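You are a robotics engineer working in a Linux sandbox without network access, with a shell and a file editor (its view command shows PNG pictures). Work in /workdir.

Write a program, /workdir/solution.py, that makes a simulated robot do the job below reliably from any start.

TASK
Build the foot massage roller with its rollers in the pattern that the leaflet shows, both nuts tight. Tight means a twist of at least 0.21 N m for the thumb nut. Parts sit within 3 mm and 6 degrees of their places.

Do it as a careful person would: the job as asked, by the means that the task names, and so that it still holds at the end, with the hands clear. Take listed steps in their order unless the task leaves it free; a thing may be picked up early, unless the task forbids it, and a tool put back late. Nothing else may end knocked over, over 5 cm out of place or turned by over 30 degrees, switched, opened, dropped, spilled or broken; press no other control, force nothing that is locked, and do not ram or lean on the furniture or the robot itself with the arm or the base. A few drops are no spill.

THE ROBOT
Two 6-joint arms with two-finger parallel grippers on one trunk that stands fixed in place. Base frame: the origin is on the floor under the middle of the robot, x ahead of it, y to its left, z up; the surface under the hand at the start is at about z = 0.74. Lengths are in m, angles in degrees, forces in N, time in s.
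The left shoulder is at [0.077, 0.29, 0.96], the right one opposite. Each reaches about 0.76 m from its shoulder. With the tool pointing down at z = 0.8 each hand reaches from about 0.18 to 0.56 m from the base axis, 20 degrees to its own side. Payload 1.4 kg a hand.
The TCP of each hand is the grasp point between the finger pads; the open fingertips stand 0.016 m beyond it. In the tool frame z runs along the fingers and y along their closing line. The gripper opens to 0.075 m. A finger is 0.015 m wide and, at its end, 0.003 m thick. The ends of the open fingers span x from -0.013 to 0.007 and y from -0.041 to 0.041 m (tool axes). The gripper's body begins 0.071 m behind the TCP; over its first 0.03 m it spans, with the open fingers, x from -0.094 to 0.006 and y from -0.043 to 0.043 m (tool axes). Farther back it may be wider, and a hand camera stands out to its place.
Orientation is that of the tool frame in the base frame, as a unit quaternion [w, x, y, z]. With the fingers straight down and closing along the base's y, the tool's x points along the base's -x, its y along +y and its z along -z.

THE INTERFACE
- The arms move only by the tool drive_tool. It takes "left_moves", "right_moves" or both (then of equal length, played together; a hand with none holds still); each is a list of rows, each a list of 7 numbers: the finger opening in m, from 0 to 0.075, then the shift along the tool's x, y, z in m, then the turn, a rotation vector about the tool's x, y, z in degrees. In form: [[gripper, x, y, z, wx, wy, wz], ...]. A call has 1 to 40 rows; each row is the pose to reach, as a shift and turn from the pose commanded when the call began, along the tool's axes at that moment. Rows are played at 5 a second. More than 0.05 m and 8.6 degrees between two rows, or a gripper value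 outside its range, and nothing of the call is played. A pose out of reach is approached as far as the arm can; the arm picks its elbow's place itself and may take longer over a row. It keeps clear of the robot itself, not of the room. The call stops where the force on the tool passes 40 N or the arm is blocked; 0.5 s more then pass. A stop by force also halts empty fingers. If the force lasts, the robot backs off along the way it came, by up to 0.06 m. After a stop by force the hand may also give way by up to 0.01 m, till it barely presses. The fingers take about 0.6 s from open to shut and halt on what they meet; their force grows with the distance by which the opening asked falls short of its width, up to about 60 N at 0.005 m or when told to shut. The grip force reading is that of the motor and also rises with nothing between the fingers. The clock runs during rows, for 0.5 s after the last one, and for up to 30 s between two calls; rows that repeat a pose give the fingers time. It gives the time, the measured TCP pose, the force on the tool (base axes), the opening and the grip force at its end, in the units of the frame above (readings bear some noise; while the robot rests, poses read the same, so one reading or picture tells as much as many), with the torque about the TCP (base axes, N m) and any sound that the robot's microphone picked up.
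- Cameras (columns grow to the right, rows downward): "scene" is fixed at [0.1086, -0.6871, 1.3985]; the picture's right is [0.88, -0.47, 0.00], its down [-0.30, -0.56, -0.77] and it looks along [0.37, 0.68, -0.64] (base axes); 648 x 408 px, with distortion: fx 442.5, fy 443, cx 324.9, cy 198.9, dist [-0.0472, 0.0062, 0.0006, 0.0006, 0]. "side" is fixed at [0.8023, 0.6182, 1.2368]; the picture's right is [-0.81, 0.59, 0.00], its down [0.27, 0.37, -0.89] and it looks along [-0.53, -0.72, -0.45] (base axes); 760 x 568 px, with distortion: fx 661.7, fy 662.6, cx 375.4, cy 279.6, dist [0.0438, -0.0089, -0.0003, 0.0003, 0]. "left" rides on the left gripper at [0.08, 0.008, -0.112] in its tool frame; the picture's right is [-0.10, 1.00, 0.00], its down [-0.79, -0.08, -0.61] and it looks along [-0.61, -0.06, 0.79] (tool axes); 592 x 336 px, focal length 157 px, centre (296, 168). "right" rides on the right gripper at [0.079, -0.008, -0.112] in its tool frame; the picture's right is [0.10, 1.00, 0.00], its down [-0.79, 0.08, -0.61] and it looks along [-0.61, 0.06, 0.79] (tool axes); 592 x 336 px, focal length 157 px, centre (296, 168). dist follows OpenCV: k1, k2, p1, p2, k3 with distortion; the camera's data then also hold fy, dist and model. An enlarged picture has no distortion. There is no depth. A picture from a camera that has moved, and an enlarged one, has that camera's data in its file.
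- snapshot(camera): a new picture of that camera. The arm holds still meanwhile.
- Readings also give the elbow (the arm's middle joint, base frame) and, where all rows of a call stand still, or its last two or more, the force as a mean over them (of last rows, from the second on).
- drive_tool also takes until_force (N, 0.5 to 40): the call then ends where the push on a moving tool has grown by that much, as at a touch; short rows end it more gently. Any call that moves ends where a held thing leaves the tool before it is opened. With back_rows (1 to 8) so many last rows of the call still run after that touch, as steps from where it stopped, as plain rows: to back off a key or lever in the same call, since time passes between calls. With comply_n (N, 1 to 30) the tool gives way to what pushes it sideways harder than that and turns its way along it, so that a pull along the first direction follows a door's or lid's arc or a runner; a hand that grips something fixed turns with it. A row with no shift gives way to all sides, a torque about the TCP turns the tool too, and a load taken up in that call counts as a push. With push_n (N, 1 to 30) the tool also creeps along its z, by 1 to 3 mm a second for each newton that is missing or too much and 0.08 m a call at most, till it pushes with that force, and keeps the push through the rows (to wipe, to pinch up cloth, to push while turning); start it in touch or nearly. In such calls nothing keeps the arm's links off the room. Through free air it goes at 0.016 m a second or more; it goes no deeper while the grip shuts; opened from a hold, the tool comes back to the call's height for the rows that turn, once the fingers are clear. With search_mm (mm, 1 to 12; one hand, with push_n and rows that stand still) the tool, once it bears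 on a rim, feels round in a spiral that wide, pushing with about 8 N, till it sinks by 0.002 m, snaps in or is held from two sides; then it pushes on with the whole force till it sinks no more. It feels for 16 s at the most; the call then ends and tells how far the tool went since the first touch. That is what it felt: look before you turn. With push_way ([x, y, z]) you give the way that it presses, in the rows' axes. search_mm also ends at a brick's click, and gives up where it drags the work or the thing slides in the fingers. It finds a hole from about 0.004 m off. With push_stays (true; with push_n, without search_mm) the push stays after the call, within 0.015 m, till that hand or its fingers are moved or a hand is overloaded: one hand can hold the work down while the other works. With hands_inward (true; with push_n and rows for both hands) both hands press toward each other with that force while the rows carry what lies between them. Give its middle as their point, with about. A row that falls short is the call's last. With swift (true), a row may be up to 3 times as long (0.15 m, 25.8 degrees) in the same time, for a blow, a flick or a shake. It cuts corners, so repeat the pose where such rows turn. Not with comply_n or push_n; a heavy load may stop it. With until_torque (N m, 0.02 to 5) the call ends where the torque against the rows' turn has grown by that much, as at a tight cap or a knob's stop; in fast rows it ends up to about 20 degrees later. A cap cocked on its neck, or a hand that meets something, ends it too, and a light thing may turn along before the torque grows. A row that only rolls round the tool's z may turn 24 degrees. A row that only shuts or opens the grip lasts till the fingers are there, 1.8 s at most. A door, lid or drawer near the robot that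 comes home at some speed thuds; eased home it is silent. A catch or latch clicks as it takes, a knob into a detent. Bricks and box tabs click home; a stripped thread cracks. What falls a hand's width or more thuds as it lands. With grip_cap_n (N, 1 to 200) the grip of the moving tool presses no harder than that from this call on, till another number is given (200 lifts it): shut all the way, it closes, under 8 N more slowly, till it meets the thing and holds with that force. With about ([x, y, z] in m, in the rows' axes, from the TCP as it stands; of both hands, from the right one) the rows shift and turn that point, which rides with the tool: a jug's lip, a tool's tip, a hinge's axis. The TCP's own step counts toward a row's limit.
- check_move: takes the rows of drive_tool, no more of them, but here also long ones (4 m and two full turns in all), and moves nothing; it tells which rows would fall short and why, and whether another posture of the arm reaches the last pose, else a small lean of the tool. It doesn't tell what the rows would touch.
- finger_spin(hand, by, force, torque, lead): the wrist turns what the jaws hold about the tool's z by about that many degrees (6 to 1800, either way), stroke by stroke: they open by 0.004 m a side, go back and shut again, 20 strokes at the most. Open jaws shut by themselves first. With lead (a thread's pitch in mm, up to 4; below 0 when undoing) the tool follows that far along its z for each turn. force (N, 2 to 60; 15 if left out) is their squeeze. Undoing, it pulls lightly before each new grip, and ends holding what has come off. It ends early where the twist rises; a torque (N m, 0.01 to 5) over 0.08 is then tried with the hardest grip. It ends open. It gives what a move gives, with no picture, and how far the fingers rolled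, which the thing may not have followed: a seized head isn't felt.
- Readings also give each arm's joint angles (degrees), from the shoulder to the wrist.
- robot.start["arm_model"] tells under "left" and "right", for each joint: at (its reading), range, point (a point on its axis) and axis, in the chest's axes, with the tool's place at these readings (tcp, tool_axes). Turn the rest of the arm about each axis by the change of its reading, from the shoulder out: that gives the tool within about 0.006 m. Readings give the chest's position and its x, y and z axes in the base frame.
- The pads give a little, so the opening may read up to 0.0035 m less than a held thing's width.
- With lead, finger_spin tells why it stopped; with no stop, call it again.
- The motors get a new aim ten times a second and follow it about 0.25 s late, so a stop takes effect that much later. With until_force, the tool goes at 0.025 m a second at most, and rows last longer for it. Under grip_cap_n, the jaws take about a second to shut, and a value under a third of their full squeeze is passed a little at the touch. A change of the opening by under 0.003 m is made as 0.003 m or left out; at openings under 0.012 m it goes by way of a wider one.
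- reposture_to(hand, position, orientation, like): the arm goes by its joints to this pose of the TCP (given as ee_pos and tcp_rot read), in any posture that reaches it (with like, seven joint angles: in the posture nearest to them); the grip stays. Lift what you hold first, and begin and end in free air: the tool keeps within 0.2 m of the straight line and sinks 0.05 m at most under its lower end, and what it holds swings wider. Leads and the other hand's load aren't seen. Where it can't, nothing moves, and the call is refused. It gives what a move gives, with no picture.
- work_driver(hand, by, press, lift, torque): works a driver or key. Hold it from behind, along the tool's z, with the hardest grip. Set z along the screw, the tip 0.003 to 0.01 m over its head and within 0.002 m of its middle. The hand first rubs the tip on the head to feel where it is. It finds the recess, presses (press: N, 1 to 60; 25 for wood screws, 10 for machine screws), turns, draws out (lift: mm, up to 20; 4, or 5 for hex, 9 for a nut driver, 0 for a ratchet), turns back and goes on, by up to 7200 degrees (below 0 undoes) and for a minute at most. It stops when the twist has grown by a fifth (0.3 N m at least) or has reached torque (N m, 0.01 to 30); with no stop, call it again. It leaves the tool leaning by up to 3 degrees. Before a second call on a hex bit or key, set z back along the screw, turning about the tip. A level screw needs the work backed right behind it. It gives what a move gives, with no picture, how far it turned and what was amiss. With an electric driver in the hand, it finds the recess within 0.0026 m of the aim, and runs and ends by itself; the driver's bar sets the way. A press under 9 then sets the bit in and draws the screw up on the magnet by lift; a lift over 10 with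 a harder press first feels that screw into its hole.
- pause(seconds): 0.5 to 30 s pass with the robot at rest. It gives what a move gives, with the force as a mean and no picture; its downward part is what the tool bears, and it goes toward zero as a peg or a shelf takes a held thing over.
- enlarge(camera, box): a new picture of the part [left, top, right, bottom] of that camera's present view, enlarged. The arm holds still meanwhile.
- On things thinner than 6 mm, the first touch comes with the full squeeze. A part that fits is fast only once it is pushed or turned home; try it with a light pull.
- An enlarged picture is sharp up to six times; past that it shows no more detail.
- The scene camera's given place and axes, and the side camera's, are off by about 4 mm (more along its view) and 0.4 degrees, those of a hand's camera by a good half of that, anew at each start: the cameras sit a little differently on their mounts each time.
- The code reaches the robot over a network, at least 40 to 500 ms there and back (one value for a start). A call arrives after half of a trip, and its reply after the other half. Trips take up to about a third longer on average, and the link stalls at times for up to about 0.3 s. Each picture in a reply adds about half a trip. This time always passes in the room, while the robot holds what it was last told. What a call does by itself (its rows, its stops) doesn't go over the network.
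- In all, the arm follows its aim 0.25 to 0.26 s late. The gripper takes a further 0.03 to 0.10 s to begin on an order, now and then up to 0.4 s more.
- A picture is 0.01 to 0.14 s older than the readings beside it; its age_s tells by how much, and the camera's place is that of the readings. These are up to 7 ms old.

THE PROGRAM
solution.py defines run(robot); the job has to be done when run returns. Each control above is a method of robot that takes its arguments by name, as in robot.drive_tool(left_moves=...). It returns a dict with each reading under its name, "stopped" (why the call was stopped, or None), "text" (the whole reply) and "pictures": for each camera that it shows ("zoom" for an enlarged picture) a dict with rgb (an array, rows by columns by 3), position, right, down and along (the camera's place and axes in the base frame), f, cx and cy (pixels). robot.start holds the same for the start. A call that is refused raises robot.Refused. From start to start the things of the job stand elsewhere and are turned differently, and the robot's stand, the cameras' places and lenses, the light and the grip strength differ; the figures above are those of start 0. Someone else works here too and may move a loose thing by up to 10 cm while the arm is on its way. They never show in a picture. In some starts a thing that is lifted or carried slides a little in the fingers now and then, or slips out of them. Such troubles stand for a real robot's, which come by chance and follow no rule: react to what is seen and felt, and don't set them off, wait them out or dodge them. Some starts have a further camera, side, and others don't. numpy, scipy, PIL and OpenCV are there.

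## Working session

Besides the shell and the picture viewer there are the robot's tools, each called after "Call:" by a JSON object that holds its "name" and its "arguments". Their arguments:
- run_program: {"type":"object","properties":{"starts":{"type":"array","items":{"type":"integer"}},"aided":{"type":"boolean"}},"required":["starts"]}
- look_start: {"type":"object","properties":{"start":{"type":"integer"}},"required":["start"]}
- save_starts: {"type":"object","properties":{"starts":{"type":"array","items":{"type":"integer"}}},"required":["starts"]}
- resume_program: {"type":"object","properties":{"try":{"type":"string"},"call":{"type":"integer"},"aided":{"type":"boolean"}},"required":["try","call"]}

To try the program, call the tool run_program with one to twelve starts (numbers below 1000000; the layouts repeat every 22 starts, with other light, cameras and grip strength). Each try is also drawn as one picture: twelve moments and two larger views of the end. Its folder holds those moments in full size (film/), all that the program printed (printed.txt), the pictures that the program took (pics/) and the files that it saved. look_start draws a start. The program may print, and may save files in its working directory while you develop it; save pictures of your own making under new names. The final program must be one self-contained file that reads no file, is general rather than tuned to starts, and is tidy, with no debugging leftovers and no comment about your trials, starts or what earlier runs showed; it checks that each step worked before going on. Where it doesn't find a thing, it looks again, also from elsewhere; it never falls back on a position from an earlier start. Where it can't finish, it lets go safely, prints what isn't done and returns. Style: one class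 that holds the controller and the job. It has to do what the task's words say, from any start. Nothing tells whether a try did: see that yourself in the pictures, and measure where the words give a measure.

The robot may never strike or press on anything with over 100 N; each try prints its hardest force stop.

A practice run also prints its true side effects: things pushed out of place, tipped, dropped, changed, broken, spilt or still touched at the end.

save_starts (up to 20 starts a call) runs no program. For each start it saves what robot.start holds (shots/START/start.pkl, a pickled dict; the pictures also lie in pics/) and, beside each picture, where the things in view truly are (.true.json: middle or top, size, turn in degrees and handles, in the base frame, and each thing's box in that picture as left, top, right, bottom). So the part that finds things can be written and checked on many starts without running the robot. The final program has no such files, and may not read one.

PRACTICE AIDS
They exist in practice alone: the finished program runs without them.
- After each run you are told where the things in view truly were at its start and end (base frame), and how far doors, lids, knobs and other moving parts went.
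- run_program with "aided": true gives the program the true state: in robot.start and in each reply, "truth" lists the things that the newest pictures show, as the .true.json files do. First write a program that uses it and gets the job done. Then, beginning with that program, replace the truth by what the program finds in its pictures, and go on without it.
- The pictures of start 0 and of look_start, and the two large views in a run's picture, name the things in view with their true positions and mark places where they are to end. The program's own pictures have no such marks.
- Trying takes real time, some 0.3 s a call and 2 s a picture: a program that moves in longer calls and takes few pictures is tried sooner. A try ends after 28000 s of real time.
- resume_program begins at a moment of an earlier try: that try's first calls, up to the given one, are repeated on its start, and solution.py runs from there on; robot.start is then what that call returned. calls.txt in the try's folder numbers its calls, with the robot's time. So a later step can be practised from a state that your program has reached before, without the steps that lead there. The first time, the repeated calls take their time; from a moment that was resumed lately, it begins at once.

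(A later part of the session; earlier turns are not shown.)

```bash
cd /workdir && cat src/a_geometry.py src/d_control.py
```

```text
"""Builds the foot massage roller: axles, three layers of rollers, top rail and thumb nuts.

Every thing is a body of known shape whose outline is fitted to the pictures. The same fits
calibrate the cameras and the arms, whose readings are off by millimetres and degrees.
Lengths are in metres; angles are in radians unless they are called yaw, tilt or degrees.
"""
import itertools
import math
from contextlib import suppress
from functools import lru_cache
from types import SimpleNamespace as Record

import cv2
import numpy as np
from scipy.spatial import ConvexHull, cKDTree
from scipy.spatial.transform import Rotation

X, Y, Z = np.eye(3)

# ---------------------------------------------------------------------------- the kit

TABLE_Z = 0.740
BOARD_Z = 0.752
AXLE_FOOT = 0.755
BASE_TOP = 0.770
SHOULDER_Z = 0.8675
AXLE_TOP = 0.879
RAIL_TOP = 0.8835
STUD_TOP = 0.894
ROLLER_LENGTH = 0.032
AXLE_SEATS = (0.051, 0.017, -0.017, -0.051)
STUD_SEATS = (0.086, -0.086)
RACK_SEATS = (0.072, 0.024, -0.024, -0.072)
ROLLERS = ("ribbed", "fluted", "knobbly")
HOVER = 0.05

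# How the inside of an edge differs from its outside, as a direction in log colour.
ANY, DARK, COOL = range(3)
TONES = np.array([[0, 0, 0], [-0.58, -0.58, -0.58], [-1.2, 0, 1.2]], np.float32)


def piece(half, corner=0.0, at=(0, 0, 0), rings=(), sides=(), rim=None, holes=(), bore=0.0,
          lines=()):
    """An upright prism with rounded corners, and the edges by which it is recognised.

    rings: (height, radius, first degree, last degree, samples, tone), 0 degrees facing the eye.
    sides: (lowest, highest, radius, samples). rim: the tone of a flat piece's outline.
    lines: (start, end, outward direction, samples) of straight edges that are dark inside.
    """
    marks = [(h, r, a, 0, tone) for h, r, a0, a1, n, tone in rings for a in np.linspace(a0, a1, n)]
    marks += [(h, r, a, 1, ANY) for h0, h1, r, n in sides for h in np.linspace(h0, h1, n)
              for a in (-90, 90)]
    return Record(half=np.array(half), corner=corner, at=np.array(at, float),
                  marks=np.array(marks), rim=rim, holes=holes, bore=bore, lines=lines)


def turned(radius, half_length, **more):
    return piece((radius, radius, half_length), radius, **more)


SHAPES = {
    "ribbed": [turned(0.014, 0.016, sides=[(-0.0128, 0.0128, 0.0139, 5)], rings=[
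        (0.016, 0.012, 135, 225, 6, ANY), (0.016, 0.012, -50, 50, 6, ANY),
        (0.015, 0.0044, 60, 300, 9, DARK), (-0.0136, 0.014, -60, 60, 7, ANY),
        *[(rib, 0.014, -45, 45, 4, ANY) for rib in (-0.0068, -0.0004, 0.006)]])],
    "fluted": [turned(0.014, 0.016, sides=[(-0.007, 0.007, 0.0138, 5)], rings=[
        (0.016, 0.0132, 105, 255, 7, ANY), (0.016, 0.0132, -60, 60, 6, ANY),
        (0.015, 0.0044, 60, 300, 9, DARK), (-0.016, 0.0132, -60, 60, 7, ANY)])],
    "knobbly": [turned(0.014, 0.016, sides=[(-0.012, 0.012, 0.0133, 4)], rings=[
        (0.016, 0.0126, 110, 250, 7, ANY), (0.016, 0.0126, -60, 60, 6, ANY),
        (0.015, 0.0044, 60, 300, 9, DARK), (-0.016, 0.0126, -50, 50, 7, ANY)])],
    "nut": [turned(0.015, 0.007, sides=[(-0.004, 0.004, 0.015, 3)], rings=[
        (0.007, 0.015, 105, 255, 9, ANY), (0.007, 0.015, -60, 60, 6, ANY),
        (0.006, 0.0043, 60, 300, 9, DARK), (-0.007, 0.015, -70, 70, 9, ANY)])],
    "axle": [turned(0.004, 0.062, sides=[(-0.057, 0.057, 0.004, 20)], rings=[
        (0.062, 0.0022, 140, 220, 4, ANY), (-0.0595, 0.004, 40, 65, 2, ANY),
        (-0.0595, 0.004, -65, -40, 2, ANY), (-0.062, 0.0022, -30, 30, 3, ANY)])],
    "rail": [piece((0.022, 0.102, 0.008), 0.016, rim=ANY, holes=AXLE_SEATS + STUD_SEATS,
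                   bore=0.0045)],
    "frame": [piece((0.022, 0.102, 0.009), 0.016, (0, 0, -0.009), rim=ANY, holes=AXLE_SEATS,
                    bore=0.0037)]
    + [turned(0.007, 0.04875, at=(0, y, 0.04875), sides=[(-0.044, 0.044, 0.007, 12)],
              rings=[(0.04875, 0.007, -130, 130, 9, ANY)]) for y in STUD_SEATS]
    + [turned(0.004, 0.01325, at=(0, y, 0.11075), sides=[(-0.01, 0.0, 0.004, 3)])
       for y in STUD_SEATS],
    "rack": [piece((0.014, 0.09, 0.015), 0.003, rim=DARK)],
    "board": [piece((0.135, 0.33, 0.006), 0.001, (-0.02, 0, -0.006), rim=COOL)]
    + [piece((0.006, 0.012, 0.006), at=(x, y, 0.006)) for x in (-0.0285, 0.0285)
       for y in (-0.068, 0.068)]
    + [piece((0.013, 0.006, 0.006), at=(0, y, 0.006)) for y in (-0.1085, 0.1085)],
    "fingertips": [piece((0, 0, 0), lines=[
        ((0.007, s * 0.0406, 0.014), (0.007, s * 0.0445, -0.008), s * Y, 10),
        ((-0.0067, s * 0.0375, 0.013), (-0.0158, s * 0.0375, 0.003), -s * Y, 8),
        ((0.007, s * 0.0381, 0.016), (0.007, s * 0.0392, 0.016), X, 3)]) for s in (-1, 1)],
    "table": [piece((1, 1, 0.02), at=(0, 0, -0.02))],
    "plate": [piece((0.122, 0.43, 0.034))],
    "mast": [turned(0.04, 0.5)],
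    "cloth": [turned(0.026, 0.022)],
    "leaflet": [piece((0.1485, 0.21, 0.0005), 0.001, (0.1485, 0, 0), rim=ANY)],
}


def body(kind, p, R=np.eye(3)):
    """A thing with its pose; cov is that pose's uncertainty, or None if fits may not move it."""
    return Record(identity=object(), kind=kind, half=SHAPES[kind][0].half, p=np.array(p, float),
                  R=np.array(R), cov=None, support=0.0, seen=0, tried=[])


def place(thing, entry, axle=None):
    """The seat in which a part has this thing's pose, and which it enters so far above that."""
    seat = body(thing.kind, thing.p, thing.R)
    seat.entry, seat.axle, seat.part = entry, axle, None
    seat.approach = entry + (0.008 if thing.kind == "rail" else 0.015) if entry else HOVER
    return seat


# ---------------------------------------------------------------------------- rotations

def rot_x(a):
    c, s = math.cos(a), math.sin(a)
    return np.array([[1, 0, 0], [0, c, -s], [0, s, c]])


def rot_y(a):
    c, s = math.cos(a), math.sin(a)
    return np.array([[c, 0, s], [0, 1, 0], [-s, 0, c]])


def rot_z(a):
    c, s = math.cos(a), math.sin(a)
    return np.array([[c, -s, 0], [s, c, 0], [0, 0, 1]])


def rotation(vector):
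    return cv2.Rodrigues(np.array(vector, float))[0]


def rotvec(R):
    return Rotation.from_matrix(R).as_rotvec()


def norm(v):
    return np.linalg.norm(v, axis=-1)


def unit(v):
    return v / (norm(v)[..., None] + 1e-12)


def swing(a, b):
    """The least rotation that takes direction a to direction b."""
    axis = np.cross(a, b)
    return rotation(unit(axis) * math.atan2(norm(axis), np.dot(a, b)))


def difference(pose, other):
    """Shift and rotation vector that lead from other to pose."""
    return np.r_[pose[0] - other[0], rotvec(pose[1] @ other[1].T)]


def compose(pose, local):
    return pose[0] + pose[1] @ local[0], pose[1] @ local[1]


def invert(pose):
    return -pose[0] @ pose[1], pose[1].T


def pose_of(thing):
    return thing.p, thing.R


def raised(pose, height):
    return pose[0] + height * Z, pose[1]


def orbited(pose, centre, degrees):
    """A pose after a turn about the upright axis through the centre."""
    turn = rot_z(math.radians(degrees))
    return centre + turn @ (pose[0] - centre), turn @ pose[1]


def spread(shift, degrees, axes=np.eye(3), lever=np.zeros(3)):
    """Covariance of a pose from its standard deviations along and about the given axes.

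    lever leads to the pose from the point about which it may turn.
    """
    effect = np.block([[axes, np.cross(axes.T, lever).T], [0 * axes, axes]])
    sigma = np.r_[np.ones(3) * shift, np.ones(3) * np.radians(degrees)]
    return effect @ np.diag(sigma ** 2 + 1e-12) @ effect.T


# ---------------------------------------------------------------------------- the arms

SIDE = {"left": 1.0, "right": -1.0}
TOOL_DOWN = np.diag([-1.0, 1.0, -1.0])
JOINT_LOW = np.radians([-148, -88, -66, -178, -88, -118])
JOINT_HIGH = np.radians([148, 118, 85, -2, 88, 118])
LINKS = np.array([[0.02, 0, 0], [0, 0, 0.264], [0.245, 0, 0.06], [0, 0, -0.074], [0, 0, 0],
                  [-0.044, 0, -0.1663]])
JOINT_TURNS = (rot_z, rot_y, rot_y, rot_y, rot_x, rot_z)
JOINT_AXES = (2, 1, 1, 1, 0, 2)
LINK_WEIGHTS = np.array([0, 12, 9, 4.5, 3.5, 6])
MAX_GAP = 0.075


def attitude(yaw, tilt):
    """Tool axes with the fingers leaning ahead by tilt, toward yaw, closing level."""
    return rot_z(math.radians(yaw)) @ rot_y(-math.radians(tilt)) @ TOOL_DOWN


def heading(direction):
    return math.degrees(math.atan2(direction[1], direction[0]))


def arm_root(hand):
    return np.array([0.06, 0.3 * SIDE[hand], 0.96])


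def chain(hand, joints):
    """Places of the six joints and the TCP, the joints' axes, and the tool's axes."""
    R, points, axes = np.eye(3), [arm_root(hand)], []
    for angle, turn, axis, link in zip(joints, JOINT_TURNS, JOINT_AXES, LINKS):
        R = R @ turn(angle)
        axes.append(R[:, axis])
        points.append(points[-1] + R @ link)
    return np.array(points), np.array(axes), R @ TOOL_DOWN


def forward(hand, joints):
    points, _, R = chain(hand, joints)
    return points[-1], R


def inverse(hand, p, R):
    """Joint angles for a tool pose; a pose too far away gives an elbow beyond its range."""
    G = R @ TOOL_DOWN
    wrist = p - G @ LINKS[5] - arm_root(hand)
    base = math.atan2(wrist[1], wrist[0])
    M = rot_z(-base) @ G
    pitch = math.atan2(M[0, 2], M[2, 2])
    out = math.hypot(wrist[0], wrist[1]) - LINKS[0, 0] - LINKS[3, 2] * math.sin(pitch)
    up = wrist[2] - LINKS[3, 2] * math.cos(pitch)
    upper, fore = norm(LINKS[1:3])
    far = min(max(math.hypot(out, up), 0.05), upper + fore - 1e-6)
    shoulder = math.atan2(out, up) - math.acos((upper ** 2 + far ** 2 - fore ** 2) / (2 * upper * far))
    elbow = (math.pi / 2 + math.atan2(LINKS[2, 2], LINKS[2, 0])
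             - math.acos((upper ** 2 + fore ** 2 - far ** 2) / (2 * upper * fore)))
    return np.array([base, shoulder, elbow, pitch - shoulder - elbow,
                     -math.asin(min(max(M[1, 2], -1), 1)), math.atan2(M[1, 0], M[1, 1])])


def joint_room(joints):
    """Degrees left to the nearest joint limit."""
    return math.degrees(min((joints - JOINT_LOW).min(), (JOINT_HIGH - joints).min()))


def within_range(joints):
    """The nearest joint angles in range, the shoulder making up for a more bent elbow."""
    margin = math.radians(3)
    clipped = np.clip(joints, JOINT_LOW + margin, JOINT_HIGH - margin)
    clipped[1] -= (clipped[2] - joints[2]) / 2
    return clipped


def joint_path(hand, stations, step=0.035, degrees=7):
    """Evenly spaced joint angles from the first station, through the others, to the last."""
    dense = np.concatenate([np.linspace(a, b, 12) for a, b in zip(stations, stations[1:])])
    rates = np.array([jacobian(hand, a) @ (b - a) for a, b in zip(dense, dense[1:])])
    rows = np.r_[0, np.maximum(norm(rates[:, :3]) / step + 1e-9,
                               np.degrees(norm(rates[:, 3:])) / degrees).cumsum()]
    marks = np.linspace(0, rows[-1], 2 + int(rows[-1]))[1:]
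    return np.array([np.interp(marks, rows, column) for column in dense.T]).T


def jacobian(hand, joints):
    points, axes, _ = chain(hand, joints)
    return np.r_[np.cross(axes, points[-1] - points[:-1]).T, axes.T]


def gravity_load(hand, joints):
    points, axes, _ = chain(hand, joints)
    weights = np.triu(np.tile(LINK_WEIGHTS, (6, 1)))
    lever = weights @ ((points[:-1] + points[1:]) / 2) - weights.sum(1)[:, None] * points[:-1]
    return lever[:, 0] * axes[:, 1] - lever[:, 1] * axes[:, 0]


# An arm's errors: joint offsets, joint play, offsets that change with posture, sag per load,
# root shift, camera shift and camera turn.
OFFSET, PLAY, WARP, SAG = (slice(k, k + 6) for k in range(0, 24, 6))
ROOT, MOUNT, AIM = (slice(k, k + 3) for k in range(24, 33, 3))
ERROR_SIGMA = np.r_[np.radians([0.8, 0.8, 0.8, 2.5, 2.5, 3.0]),
                    np.radians([0.12, 0.05, 0.06, 0.08, 0.10, 0.08]),
                    np.radians([0.2] * 6),
                    np.radians([0.001, 0.06, 0.06, 0.5, 0.4, 0.3]),
                    [0.01] * 3, [0.003] * 3, np.radians([0.25] * 3)]


def joint_errors(hand, joints, errors):
    return errors[OFFSET] + errors[PLAY] + errors[WARP] + errors[SAG] * gravity_load(hand, joints)


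def true_pose(hand, joints, errors):
    """Where the tool is when the joints read so."""
    p, R = forward(hand, joints + joint_errors(hand, joints, errors))
    return p + errors[ROOT], R


def camera_pose(hand, joints, errors, mount):
    p, R = true_pose(hand, joints, errors)
    return p + R @ (mount[0] + errors[MOUNT]), R @ rotation(errors[AIM]) @ mount[1]


def joints_for(hand, pose, errors):
    """What the joints read when the tool is at this pose."""
    joints = inverse(hand, pose[0] - errors[ROOT], pose[1])
    return joints - joint_errors(hand, joints - errors[OFFSET], errors)


# ---------------------------------------------------------------------------- solids

FACETS = 18
PRISM = np.array([[math.cos(a), math.sin(a), 0] for a in np.arange(16) * math.pi / 8] + [Z, -Z])

# Sections of a finger from its tip back: tool z, least tool x, thickness.
FINGER = ((0.016, -0.007, 0.003), (-0.015, -0.034, 0.007), (-0.032, -0.058, 0.013),
          (-0.056, -0.094, 0.022))
FINGER_FRONT = 0.007


def solids(bodies):
    """Each piece of the bodies as the planes (normal, offset) that bound it."""
    found = []
    for thing in bodies:
        normals = PRISM @ thing.R.T
        for part in SHAPES[thing.kind]:
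            core = part.half - [part.corner, part.corner, 0]
            reach = np.abs(PRISM) @ core + part.corner * (PRISM[:, 2] == 0)
            found.append(np.c_[normals, -reach - normals @ (thing.p + thing.R @ part.at)])
    return np.array(found).reshape(-1, FACETS, 4)


def hull_planes(corners):
    planes = np.unique(ConvexHull(corners).equations.round(6), axis=0)
    return planes[np.arange(FACETS) % len(planes)]


def box_corners(*spans):
    return np.array(list(itertools.product(*spans)))


def around(thing, margin):
    """The corners of a box that holds a part."""
    corners = box_corners(*[(-half, half) for half in thing.half + margin])
    return thing.p + (SHAPES[thing.kind][0].at + corners) @ thing.R.T


def skin(corners, step):
    """Points all over the faces of a block whose corners are ordered as box_corners does."""
    shares = box_corners(*[np.linspace(0, 1, 2 + int(norm(corners[7] - corners[7 - k]) / step))
                           for k in (4, 2, 1)])
    shares = shares[np.any(shares % 1 == 0, axis=1), None]
    return np.where(box_corners(*[(0, 1)] * 3), shares, 1 - shares).prod(2) @ corners


@lru_cache(maxsize=None)
def surface(kind):
    """Points all over a part, in its own axes."""
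    part = SHAPES[kind][0]
    points = skin(box_corners(*[(-half, half) for half in part.half]), 0.007)
    core = np.clip(points, -part.half + [part.corner, part.corner, 0],
                   part.half - [part.corner, part.corner, 0])
    return core + unit(points - core) * np.minimum(norm(points - core), part.corner)[:, None]


@lru_cache(maxsize=None)
def gripper_shape(gap_mm):
    """The hand in tool axes: bounding planes of its convex pieces and points on their faces."""
< truncated lines 379-544 >
...ading[hand + "_joint angles"], 2) - [0, 0, 90, 90, 90, 0])
        joints *= [-side, 1, 1, 1, side, side]
        slope = jacobian(hand, joints)
        doubt = slope @ slope.T + np.diag([0.01, 0.01, 0.01, 2, 2, 2])
        return joints + slope.T @ np.linalg.solve(doubt, difference(self.read_pose(hand), forward(hand, joints)))

    def tool(self, arm):
        """Where the tool is."""
        return true_pose(arm.hand, self.joints(arm.hand), arm.errors)

    def aimed(self, arm):
        """Where the tool is meant to be."""
        return true_pose(arm.hand, arm.aim, arm.errors)

    def opening(self, arm):
        return self.reading[arm.hand + "_finger_gap"]

    def other(self, arm):
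        return next(other for other in self.arms.values() if other is not arm)

    def limb(self, arm, links=True, joints=None):
        """The solids of a hand and its arm, as they stand unless joint angles are given."""
        joints = self.joints(arm.hand) if joints is None else joints
        hand = moved_planes(gripper_shape(round(self.opening(arm) * 1000))[0],
                            true_pose(arm.hand, joints, arm.errors))
        return np.r_[hand, arm_solids(arm.hand, joints, arm.errors)] if links else hand

    def everything(self, *but):
        parts = [*self.loose, *(seat.part for seat in self.seats), *(arm.held for arm in self.arms.values())]
        return [thing for thing in self.furniture + self.fixture + parts if thing and thing not in but]

    def obstacles(self, arm, work, *but):
        """The solids that a hand has to avoid at a place of work, with a berth for the idle arm."""
        idle = self.other(arm)
        return np.r_[solids(self.everything(*but)),
                     self.limb(idle, joints=self.aside(idle, work)) - [0, 0, 0, BERTH]]

    # ------------------------------------------------------------------------ moving

    def play(self, arm, path, **options):
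        """Commands one set of joint angles after another; tells if an option stopped that.

        Where a call stops, the robot takes the pose reached as its command; where it falls
        short, only that pose's turn.
        """
        path = [joints for ends in zip([arm.command, *path], path)
                for joints in joint_path(arm.hand, ends, 0.045, 8.2)]
        for first in range(0, len(path), 40):
            chunk = path[first:first + 40]
            back = invert(forward(arm.hand, arm.command))
            moves = [compose(back, forward(arm.hand, joints)) for joints in chunk]
            rows = [np.r_[arm.gap, p, np.degrees(rotvec(R))].tolist() for p, R in moves]
            try:
                self.reading = self.robot.drive_tool(**{arm.hand + "_moves": rows}, **options)
            except self.robot.Refused as refusal:
                raise Setback(f"a move of the {arm.hand} arm was refused: {refusal}") from None
            if arm.held:
                arm.held.p, arm.held.R = compose(self.tool(arm), arm.grip)
            arm.command, stopped = chunk[-1], self.reading["stopped"]
            if stopped:
                arm.command = arm.aim = self.joints(arm.hand)
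                if not options:
                    raise Setback(f"a move was {stopped}")
                return True
            if "out of reach" in self.reading["text"]:
                arm.command = inverse(arm.hand, forward(arm.hand, arm.command)[0], self.read_pose(arm.hand)[1])
                if np.abs(arm.command - self.joints(arm.hand)).max() > math.radians(12):
                    arm.command = self.joints(arm.hand)
                    raise Setback(f"a place is out of the {arm.hand} hand's reach")
        return False

    def follow(self, arm, poses, effort=0.0, **options):
        """Takes the tool through the poses, each joint's command leading by its friction."""
        path = np.array([joints_for(arm.hand, pose, arm.errors) for pose in (*poses, poses[-1])])
        leads = [np.zeros(6)]
        for change in np.diff([self.joints(arm.hand), *path], axis=0):
            leads.append(np.clip(leads[-1] + change / 0.0015, -1, 1))
        arm.aim, arm.lead = path[-1], leads[-1]
        return self.play(arm, path + arm.friction * leads[1:] + effort, **options)

    def glide(self, arm, pose, speed=0.05, free=True):
        """Moves in a straight line. Through free air, that also teaches how far the joints trail."""
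        p, R = self.tool(arm)
        way = difference(pose, (p, R))
        shares = np.linspace(0, 1, 2 + int(max(norm(way[:3]) / (0.2 * speed), norm(way[3:]) / 0.1)))
        self.follow(arm, [(p + s * way[:3], rotation(s * way[3:]) @ R) for s in shares[1:]])
        if free:
            short = (arm.aim - self.joints(arm.hand)) * (np.abs(arm.lead) == 1)
            limit = 0.02 if len(shares) == 2 else 0.005
            arm.command = arm.command - 0.3 * np.clip(short, -limit, limit)
            arm.friction = np.clip(arm.friction + 0.1 * short * arm.lead, 0.4 * FRICTION, 1.3 * FRICTION)

    def effort(self, arm, point, force):
        """How far the joints' commands have to lead to exert a force at a point."""
        wrench = np.r_[force, np.cross(point - self.tool(arm)[0], force)]
        return jacobian(arm.hand, self.joints(arm.hand)).T @ wrench / STIFFNESS

    def relax(self, arm):
        """Makes the pose reached the command, by an upward pull that stops at the least force."""
        self.play(arm, [arm.command + self.effort(arm, self.tool(arm)[0], 5 * Z)] * 2, until_force=0.5)

    def route(self, arm, goal):
        """The lowest way to the goal that keeps the hand and its load clear of everything."""
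        planes = np.r_[solids(self.everything(arm.held)), self.limb(self.other(arm)) - [0, 0, 0, 0.01]]
        points = gripper_shape(round(max(self.opening(arm), arm.gap) * 1000))[1]
        if arm.held:
            points = np.r_[points, arm.grip[0] + surface(arm.held.kind) @ arm.grip[1].T]
        start = self.joints(arm.hand)
        ends = [forward(arm.hand, joints) for joints in (start, goal)]
        shape, options = patches(points), []
        for height in np.arange(min(p[2] for p, _ in ends), 1.15, 0.02):
            vias = [within_range(inverse(arm.hand, np.r_[p[:2], max(p[2], height)], R))
                    for p, R in ends]
            stations = [start, *vias, goal]
            poses = [true_pose(arm.hand, joints, arm.errors)
                     for joints in [start, *joint_path(arm.hand, stations, 0.015, 5)]]
            room = np.array([clearance(shape, pose, planes, BERTH) for pose in poses])
            places = np.array([p[:2] for p, _ in poses])
            need = np.minimum(*[room[k] - 0.003 + norm(places - places[k]) for k in (0, -1)])
            options.append((np.sum(np.maximum(np.minimum(need, BERTH) - room, 0) ** 3), stations))
            if not options[-1][0]:
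                break
        return joint_path(arm.hand, min(options, key=lambda option: option[0])[1])

    def travel(self, arm, goal):
        """Moves to far joint angles; falling short with nothing in the way, it sets out anew."""
        for _ in range(3):
            self.play(arm, [*self.route(arm, goal), goal, goal])
            if np.abs(self.joints(arm.hand) - goal).max() < math.radians(4):
                return
            if norm(self.reading[arm.hand + "_wrist_force"]) > 14:
                break
            arm.command = self.joints(arm.hand)
        raise Setback(f"the {arm.hand} arm fell short of its goal")

    def stance(self, arm, p, yaw, least_tilt):
        """Joint angles that put the hand at a place, tilted no more than their range demands."""
        for tilt in range(least_tilt, 90, 3):
            joints = joints_for(arm.hand, (np.array(p), attitude(yaw, tilt)), arm.errors)
            if joint_room(joints) > 5 and joints[2] > math.radians(-53):
                return joints
        raise Setback(f"a place is out of the {arm.hand} hand's reach")

    def aside(self, arm, *places):
        """The joint angles at which an idle arm keeps away from the places and watches the frame."""
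        side = SIDE[arm.hand]
        y = max([min(side * self.frame.p[1] + 0.3, 0.37), *(min(side * p[1] + 0.22, 0.47) for p in places)])
        return self.stance(arm, (0.35, side * y, 1.0), side * np.interp(y, (0.37, 0.47), (-50, -30)), 45)

    def rest(self, arm, *places):
        goal = self.aside(arm, *places)
        if np.abs(self.joints(arm.hand) - goal).max() > 0.15:
            self.travel(arm, goal)

    def reach(self, arm, goal):
        """Travels to joint angles; the other arm makes way for that, then comes near to watch."""
        ends = [forward(arm.hand, joints)[0] for joints in (self.joints(arm.hand), goal)]
        self.rest(self.other(arm), *ends)
        self.travel(arm, goal)
        self.rest(self.other(arm), ends[1])

    def hover(self, arm, pose, height):
        self.reach(arm, joints_for(arm.hand, raised(pose, height), arm.errors))

    # ------------------------------------------------------------------------ looking

    def enlarged(self, camera, box):
        return self.robot.enlarge(camera=camera, box=box)["pictures"]["zoom"]

    def view(self, camera, *regions, ahead=True):
        """New pictures by one camera: close-ups of the regions, and what is ahead of a hand."""
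        arm = self.arms.get(camera)
        view = self.hand_view(arm, self.joints(camera)) if arm else Record(**vars(self.stands[camera]))
        boxes = [box_around(self.lenses[camera], view, points) for points in regions]
        boxes = [box for box in [AHEAD_BOX if arm and ahead else None, *boxes] if box]
        taken = [self.enlarged(camera, box) for box in boxes]
        if arm and taken:
            read = compose(stated_pose(taken[-1]), invert(arm.mount))
            view = self.hand_view(arm, inverse(camera, *read))
        view.camera, view.pictures = camera, [picture(data) for data in taken]
        view.cov = view.prior = view.cov + spread(0.00015, 0.015)
        view.blockers = self.blockers(camera)
        return view

    def blockers(self, camera):
        return np.concatenate([self.limb(arm, hand != camera) for hand, arm in self.arms.items()])

    def hand_view(self, arm, joints):
        """Where a hand's camera is expected; as a joint moves, its play and warp change."""
        keep, moved = np.ones_like(ERROR_SIGMA), np.abs(joints - arm.looked_from)
        keep[PLAY], keep[WARP] = np.exp(-moved / 0.01), np.exp(-moved / 0.5)
        arm.looked_from, arm.errors = joints, arm.errors * keep
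        arm.cov = arm.cov * np.outer(keep, keep) + np.diag((1 - keep ** 2) * ERROR_SIGMA ** 2)
        pose = camera_pose(arm.hand, joints, arm.errors, arm.mount)
        slope = np.array([difference(camera_pose(arm.hand, joints, arm.errors + nudge, arm.mount), pose)
                          for nudge in 1e-5 * np.eye(len(keep))]).T / 1e-5
        return Record(p=pose[0], R=pose[1], cov=slope @ arm.cov @ slope.T, slope=slope)

    def learn(self, view):
        """Corrects a camera's stand or arm by where a fit has put its view."""
        arm = self.arms.get(view.camera)
        if not arm:
            self.stands[view.camera] = Record(p=view.p, R=view.R, cov=view.cov)
            return
        gain = arm.cov @ view.slope.T @ np.linalg.inv(view.prior)
        expected = camera_pose(arm.hand, arm.looked_from, arm.errors, arm.mount)
        arm.errors = arm.errors + gain @ difference((view.p, view.R), expected)
        arm.cov = arm.cov - gain @ (view.prior - view.cov) @ gain.T

    def matched(self, view, R, cov):
        """A copy of the view that has been fitted to the fixture, from these axes and this far off."""
        copy = Record(**{**vars(view), "R": R, "cov": cov})
        reach = 2 * math.sqrt(np.trace(cov[:3, :3]) + 0.1 * np.trace(cov[3:, 3:]))
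        fit([copy], self.fixture, self.everything(), narrowing(np.clip(reach, 0.0015, 0.006)))
        copy.support = (sum(thing.seen * thing.support for thing in self.fixture)
                        / (sum(thing.seen for thing in self.fixture) + 10))
        return copy

    def register(self, view):
        """The view fitted to the fixture, which teaches where its camera is, unless they do not match."""
        best = self.matched(view, view.R, view.cov)
        if 0 < best.support < GOOD_MATCH:
            turn = best_view_turn(view, self.fixture, view.p, 0.048, 0.008)
            rough = self.matched(view, turn @ view.R, spread(0.006, 1))
            other = self.matched(rough, rough.R, view.cov)
            if other.support > max(best.support + 0.1, GOOD_MATCH):
                best = other
        if best.support > SEEN:
            view = best
            self.learn(view)
        view.trusted, view.cov = view is best, None
        return view

    def find_fixture(self):
        """Finds the frame, with the board and the rack that belong to it, in the fixed cameras."""
        for cameras in 2 * [list(self.stands), *([camera] for camera in self.stands)]:
            start = np.array([0.47, 0, 0])
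            self.fixture = [body("frame", start + BASE_TOP * Z), body("board", start + BOARD_Z * Z),
                            body("rack", start + [0.08, -0.222, BOARD_Z + 0.015])]
            self.frame, self.board, self.rack = self.fixture
            region = box_corners((0.25, 0.65), (-0.3, 0.3), (BOARD_Z, STUD_TOP))
            views = [self.view(camera, region) for camera in cameras]
            seek(views, self.fixture, [], grid(0.18, 0.26, 0, step=0.012),
                 [rot_z(a) for a in np.radians(range(-15, 16, 3))], 0.012)
            if seek(views, self.fixture, [], grid(0.015, 0.015, 0, step=0.003),
                    [rot_z(a) for a in np.radians(np.arange(-3, 3.1, 0.5))], 0.005) > 0.25:
                return
        raise Setback("the base frame is not in view")

    def calibrate(self, arm):
        """Finds how the camera sits on the hand, then roughly how far the arm's readings are off."""
        data = self.enlarged(arm.hand, FINGER_BOX)
        arm.mount = p, R = compose(invert(self.read_pose(arm.hand)), stated_pose(data))
        view = Record(p=p, R=R, cov=spread(0.003, 0.25), pictures=[picture(data)], blockers=solids([]))
        tips = body("fingertips", np.zeros(3))
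        seek([view], [tips], [], grid(0.006, 0.006, 0.009, step=0.001) @ R.T, [np.eye(3)], 0.001)
        view.p, tips.p = p - tips.p, np.zeros(3)
        fit([view], [tips], [], narrowing(0.0015))
        on_hand = slice(MOUNT.start, AIM.stop)
        arm.errors[on_hand] = difference((view.p, view.R), arm.mount)
        arm.cov[on_hand, on_hand] = view.cov + spread(0.0004, 0)

        view = self.view(arm.hand)
        wrist = chain(arm.hand, arm.looked_from)[0][4]
        for span, step in ((0.15, 0.025), (0.03, 0.008)):
            turn = best_view_turn(view, self.fixture, wrist, span, step)
            view.p, view.R = wrist + turn @ (view.p - wrist), turn @ view.R
        return self.register(view)
```

```bash
cd /workdir && sed -n 375,482p src/a_geometry.py && sed -n 1,66p src/d_control.py
```

```text
@lru_cache(maxsize=None)
def gripper_shape(gap_mm):
    """The hand in tool axes: bounding planes of its convex pieces and points on their faces."""
    inner = gap_mm / 2000
    blocks = []
    for side, sections in itertools.product((-1, 1), zip(FINGER, FINGER[1:])):
        blocks.append(np.array([(x, side * y, z) for z, back, thick in sections
                                for x in (back, FINGER_FRONT) for y in (inner, inner + thick)]))
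    wide = max(0.046, inner + 0.022)
    blocks.append(box_corners((-0.094, 0.007), (-wide, wide), (-0.07, -0.058)))
    blocks.append(box_corners((-0.094, 0.006), (-0.046, 0.046), (-0.1, -0.07)))
    blocks.append(box_corners((-0.08, -0.01), (-0.034, 0.034), (-0.2, -0.1)))
    blocks.append(box_corners((0.07, 0.104), (-0.02, 0.02), (-0.14, -0.105)))
    return (np.array([hull_planes(corners) for corners in blocks]),
            np.concatenate([skin(corners, 0.007 if corners[:, 2].max() > -0.06 else 0.013)
                            for corners in blocks]))


def moved_planes(planes, pose):
    normals = planes[..., :3] @ pose[1].T
    return np.concatenate([normals, (planes[..., 3] - normals @ pose[0])[..., None]], axis=-1)


def arm_solids(hand, joints, errors):
    """The links from the root to the wrist, generously."""
    points = chain(hand, joints)[0] + errors[ROOT]
    cube = box_corners(*[(-0.05, 0.05)] * 3)
    ends = [points[0] - 0.08 * Z, *points[1:5]]
    return np.array([hull_planes(np.r_[a + cube, b + cube]) for a, b in zip(ends, ends[1:])])


def distances(points, planes):
    """Distance of each point from the nearest solid, up to 0.05; below zero inside one."""
    middle = points.mean(0)
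    planes = planes[(planes @ np.r_[middle, 1]).max(1) < norm(points - middle).max() + 0.05]
    least = np.full(len(points), 0.05)
    for solid in planes:
        least = np.minimum(least, (solid[:, :3] @ points.T + solid[:, 3:]).max(0))
    return least


def patches(points):
    """The points in 64 groups of neighbours, with each group's middle and radius."""
    order = cKDTree(points, leafsize=4).indices
    groups = points[order[np.linspace(0, len(order) - 1, 64 * (1 + len(order) // 64)).round().astype(int)]]
    groups = np.c_[groups, np.ones(len(groups))].reshape(64, -1, 4)
    middles = groups.mean(1)
    return groups.transpose(0, 2, 1), middles.T, norm(groups - middles[:, None]).max(1)


def clearance(shape, pose, planes, enough=0.03):
    """The least distance between the solids and patches that stand at a pose."""
    groups, middles, radii = shape
    planes = planes.transpose(1, 0, 2).reshape(-1, 4) @ np.r_[np.c_[pose[1], pose[0]], [[0, 0, 0, 1]]]
    rough = (planes @ middles).reshape(FACETS, -1, len(radii)).max(0)
    solid, group = np.nonzero(rough - radii < min(enough, (rough + radii).min()))
    near = planes.reshape(FACETS, -1, 4)[:, solid].transpose(1, 0, 2)
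    return (near @ groups[group]).max(1).min(initial=enough)


def in_sight(eye, points, planes, graze=0.0012):
    """Which points can be seen from the eye past the solids."""
    clear = np.ones(len(points), bool)
    if not len(points):
        return clear
    starts = planes @ np.r_[eye, 1] + graze
    corners = box_corners(*zip(points.min(0), points.max(0)))
    beside = (starts > 0) & (starts + (planes[..., :3] @ (corners - eye).T).min(2) > 0)
    rays = (points - eye).T
    for k in np.flatnonzero((starts.max(1) > 0) & ~beside.any(1)):
        start, front = starts[k, :, None], starts[k] > 0
        behind = np.flatnonzero((start[front] + planes[k, front, :3] @ rays).max(0) < 0)
        rate = planes[k, :, :3] @ rays[:, behind]
        enter = (start[front] / -rate[front]).max(0)
        leave = (-start[~front] / np.maximum(rate[~front], 1e-9)).min(0, initial=1)
        clear[behind[enter < leave]] = False
    return clear


# ---------------------------------------------------------------------------- grasps

# How far above a part's middle the fingertips end.
TIP_HEIGHTS = {"axle": 0.032, "rail": -0.004, "nut": -0.0035, **dict.fromkeys(ROLLERS, -0.006)}
DEPTHS = {"axle": (0.008, 0.016), "rail": (0.008,), "nut": (0.008,), **dict.fromkeys(ROLLERS, (0.008, 0.012))}


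@lru_cache(maxsize=None)
def pinch(kind, spin, tilt, depth=0.008, back=0.0):
    """The tool's pose in the axes of a part that it holds across its axis.

    That axis crosses the fingers at the tool z given by depth, unless they grip farther back.
    """
    R, lean = attitude(spin, tilt), math.radians(tilt)
    height = TIP_HEIGHTS[kind] + 0.01 * max(math.sin(lean), 0) + (0.016 - depth) * math.cos(lean)
    return height * Z - R @ [-0.003, 0, depth] - back * np.cross(R[:, 1], Z), R


def grasps(thing):
    """The tool poses that take a part from above, each with its style: tilt, depth and back."""
    rail = thing.kind == "rail"
    for R, spin, *style in itertools.product(
            (thing.R, thing.R @ rot_x(math.pi)), (90, 270) if rail else range(0, 360, 10),
            range(-90, 81, 10), DEPTHS[thing.kind], (0, 0.035, 0.07) if rail else (0,)):
        if R[2, 2] > -0.7:
            pose = compose((thing.p, R), pinch(thing.kind, spin, *style))
            if pose[1][2, 2] < -0.15:
                yield tuple(style), pose

# ---------------------------------------------------------------------------- the robot

# How far each joint trails its command for friction, and its torque per radian of lag.
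FRICTION = np.radians([0.25, 0.9, 0.6, 0.55, 0.55, 0.45])
STIFFNESS = np.array([80, 80, 80, 10, 10, 10])
AHEAD_BOX = [148, 0, 444, 168]
FINGER_BOX = [222, 120, 370, 204]
GOOD_MATCH = 0.62
BERTH = 0.035
SLACK = 0.01
ATTEMPTS = 6
NUT_GAP = 0.044
FIRST_STROKE = 90

# Twists in N m as the wrist reads them, which includes up to 0.1 of its own friction.
RUNNING_TWIST = 0.2
ENOUGH_TWIST = 0.36
AMPLE_TWIST = 0.46
ASSEMBLY = box_corners((-0.03, 0.03), (-0.11, 0.11), (-0.02, 0.14))

# Where the left hand looks from, as x and y from the frame, and yaw; the right one mirrors it.
LOOKOUTS = ((-0.02, 0.02, -15), (-0.06, 0.1, -60), (-0.12, 0.06, 0), (-0.14, 0.2, 20),
            (-0.12, 0.33, -15), (-0.02, 0.33, 0), (0.05, 0.25, -10), (0.03, 0.1, 10))


class Setback(Exception):
    """A step did not work out."""


class RollerBuilder:
    """Drives the arms, keeps track of the kit and assembles it."""

    def __init__(self, robot):
        self.robot = robot
        self.reading = robot.start
        self.lenses = {name: picture(data) for name, data in robot.start["pictures"].items()}
        self.stands = {}
        for name in sorted(self.lenses.keys() - SIDE.keys()):
            p, R = stated_pose(robot.start["pictures"][name])
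            self.stands[name] = Record(p=p, R=R, cov=spread(0.012, 0.8))
        self.arms = {hand: Record(hand=hand, command=self.joints(hand), aim=self.joints(hand),
                                  gap=MAX_GAP, errors=0 * ERROR_SIGMA, cov=np.diag(ERROR_SIGMA ** 2),
                                  friction=0.8 * FRICTION, mount=None, looked_from=np.zeros(6),
                                  lead=np.zeros(6), held=None, grip=None, taken=None)
                     for hand in SIDE}
        self.table = body("table", TABLE_Z * Z)
        self.furniture = [self.table, body("plate", (0.04, 0, 0.821)), body("mast", (-0.05, 0, 1.3))]
        self.frame = self.board = self.rack = None
        self.fixture, self.loose, self.seats = [], [], []
        self.sweeps = 0

    # ------------------------------------------------------------------------ readings

    def read_pose(self, hand):
        w, *xyz = self.reading[hand + "_tcp_rot"]
        return np.array(self.reading[hand + "_ee_pos"]), Rotation.from_quat([*xyz, w]).as_matrix()

    def joints(self, hand):
        """The joint angles that agree best with both their own readings and the tool's."""
        side = SIDE[hand]
        joints = np.radians(np.delete(self.reading[hand + "_joint angles"], 2) - [0, 0, 90, 90, 90, 0])
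        joints *= [-side, 1, 1, 1, side, side]
        slope = jacobian(hand, joints)
        doubt = slope @ slope.T + np.diag([0.01, 0.01, 0.01, 2, 2, 2])
        return joints + slope.T @ np.linalg.solve(doubt, difference(self.read_pose(hand), forward(hand, joints)))
```

```bash
cd /workdir && cat src/e_job.py src/f_survey.py
```

```text
    # ------------------------------------------------------------------------ planning

    def strain(self, arm, pose):
        """How awkward a tool pose is for an arm; endless if it is out of reach."""
        joints = inverse(arm.hand, pose[0] - arm.errors[ROOT], pose[1]) - arm.errors[OFFSET]
        room = joint_room(joints)
        return 10 / (min(room, 30) - 3) + 0.5 * np.sum(joints[4:] ** 2) if room > 5 else math.inf

    def holds(self, thing, lifts, turn=0, slack=SLACK):
        """The best way to hold a part where it is, for each hand and style of grasp.

        The hand comes down through the lifts; it has to get to the second and may stop short of
        any later one, at a cost. It must be able to turn round the part by so many degrees.
        Fingers that open by less than the usual slack may brush past things.
        """
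        best, gap = {}, 2 * thing.half[0] + slack
        shape = patches(gripper_shape(round(1000 * gap))[1])
        points = thing.p + surface(thing.kind)[::5] @ thing.R.T
        for arm in self.arms.values():
            across = 3 * max(SIDE[arm.hand] * (self.frame.p - thing.p)[1], 0)
            planes = self.obstacles(arm, thing.p, thing)
            planes[..., 3] += 0.7 * (SLACK - slack)
            options = [(max(self.strain(arm, raised(orbited(pose, thing.p, degrees), lifts[0]))
                            for degrees in {0, turn}), style, pose) for style, pose in grasps(thing)]
            for strain, style, pose in sorted(options, key=lambda option: option[0]):
                key, room = (arm.hand, style), 0.03
                for lift in lifts:
                    strain = max(strain, self.strain(arm, raised(pose, lift))) if strain < math.inf else strain
                    cost = strain + across + abs(style[0] - 25) / 50 + 100 * style[1] + 10 * style[2]
                    if cost + 0.006 / room >= (best[key].cost if key in best else math.inf):
                        break
                    room = clearance(shape, raised(pose, lift), planes, room)
                    if room < 0.002:
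                        break
                    if lift == lifts[0]:
                        eye = compose(raised(pose, lift), arm.mount)[0]
                        hidden = 1 - in_sight(eye, points, planes).mean()
                        continue
                    cost += 0.006 / room + lift / 0.025 + (4 if thing in self.loose else 1) * hidden
                    if key not in best or cost < best[key].cost:
                        best[key] = Record(arm=arm, style=style, pose=pose, lift=lift, gap=gap, cost=cost)
        return best

    # ------------------------------------------------------------------------ surveying

    def sweep(self):
        """Views of the whole work place, by the fixed cameras and, from new places, by both hands."""
        middle, views, swerve = self.frame.p, [], math.sin(2 * self.sweeps)
        self.sweeps += 1
        for arm in self.arms.values():
            side = SIDE[arm.hand]
            for k, (x, y, yaw) in enumerate(LOOKOUTS):
                p = middle + [x, side * y + 0.025 * swerve, 0.2]
                self.reach(arm, self.stance(arm, p, side * yaw + 12 * swerve, 20 * (k < 2)))
                views.append(self.register(self.view(arm.hand)) if arm.mount else self.calibrate(arm))
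            self.rest(arm)
        strips = [middle + box_corners((-0.22, 0.17), (y - 0.14, y + 0.14), (-0.03, 0.02))
                  for y in (-0.27, 0, 0.27)]
        fixed = [self.register(self.view(camera, *strips, middle + ASSEMBLY)) for camera in self.stands]
        return views + [view for view in fixed if view.trusted]

    def read_leaflet(self):
        """The pattern of rollers, once two looks at the leaflet agree on it."""
        patterns, foot = [], self.frame.p + [0.16, 0, 0]
        for arm, offset in itertools.product(self.arms.values(), (0.02, 0.05, 0.09, 0.14)):
            p = np.array([min(foot[0] - 0.22, 0.44), SIDE[arm.hand] * offset, 1.06])
            self.reach(arm, self.stance(arm, p, heading(foot + 0.07 * X - p), 53))
            view = self.view(arm.hand)
            leaflet = find_leaflet(view, self.board)
            if leaflet:
                foot = leaflet.p
                view = self.view(arm.hand, drawn_parts(leaflet)[2:], ahead=False)
                pattern = read_pattern(view, leaflet, self.fixture)
                if pattern and pattern in patterns:
                    self.furniture.append(leaflet)
                    return pattern
                patterns.append(pattern)
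        raise Setback("the leaflet could not be read")

    def check_frame(self, views):
        frame = body("frame", *pose_of(self.frame))
        frame.cov = spread(0.0005, 0.1)
        fit(views, [frame], self.everything(self.frame), narrowing(0.0015))
        if frame.support < GOOD_MATCH:
            raise Setback("the base frame has left its place")

    def take_stock(self, views):
        """Checks that the loose parts are where they were and searches for the others."""
        wanted = [seat.kind for seat in self.seats if not seat.part]
        known = [body("axle", self.rack.p + self.rack.R @ [0, y, 0.047]) for y in RACK_SEATS]
        known += [thing for thing in self.loose if not is_racked(thing)]
        self.loose = []
        for thing in known:
            scenery = self.everything() + [other for other in known if other is not thing]
            if thing.kind in wanted and pin_down(views, thing, scenery, 0.001) > SEEN:
                wanted.remove(thing.kind)
                self.loose.append(thing)
        found = find_parts(views, wanted, self.board, self.everything(), self.board.p, (0.26, 0.48))
        self.loose += found
        return len(found) == len(wanted)

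    def prepare(self):
        """Finds the kit and lists its seats in the order of assembly."""
        self.find_fixture()
        views = self.sweep()
        axles = [self.seat("axle", y, AXLE_FOOT, BASE_TOP) for y in AXLE_SEATS]
        rollers = [self.seat(kind, y, BASE_TOP + layer * ROLLER_LENGTH, AXLE_TOP, axle)
                   for layer, kinds in enumerate(self.read_leaflet())
                   for kind, y, axle in zip(kinds, AXLE_SEATS, axles)]
        self.seats = [*axles, *rollers, self.seat("rail", 0, SHOULDER_Z, STUD_TOP),
                      *[self.seat("nut", y, RAIL_TOP, STUD_TOP) for y in STUD_SEATS]]
        self.furniture += find_cloth(views, self.board)
        if not self.take_stock(views):
            self.take_stock(self.sweep())

    def seat(self, kind, y, floor, peak, axle=None):
        """A place on the frame: the part rests on the floor and meets its counterpart at the peak."""
        p = self.frame.p + self.frame.R @ (y * Y)
        p[2] = floor + SHAPES[kind][0].half[2]
        return place(body(kind, p, self.frame.R), peak - floor, axle)
```

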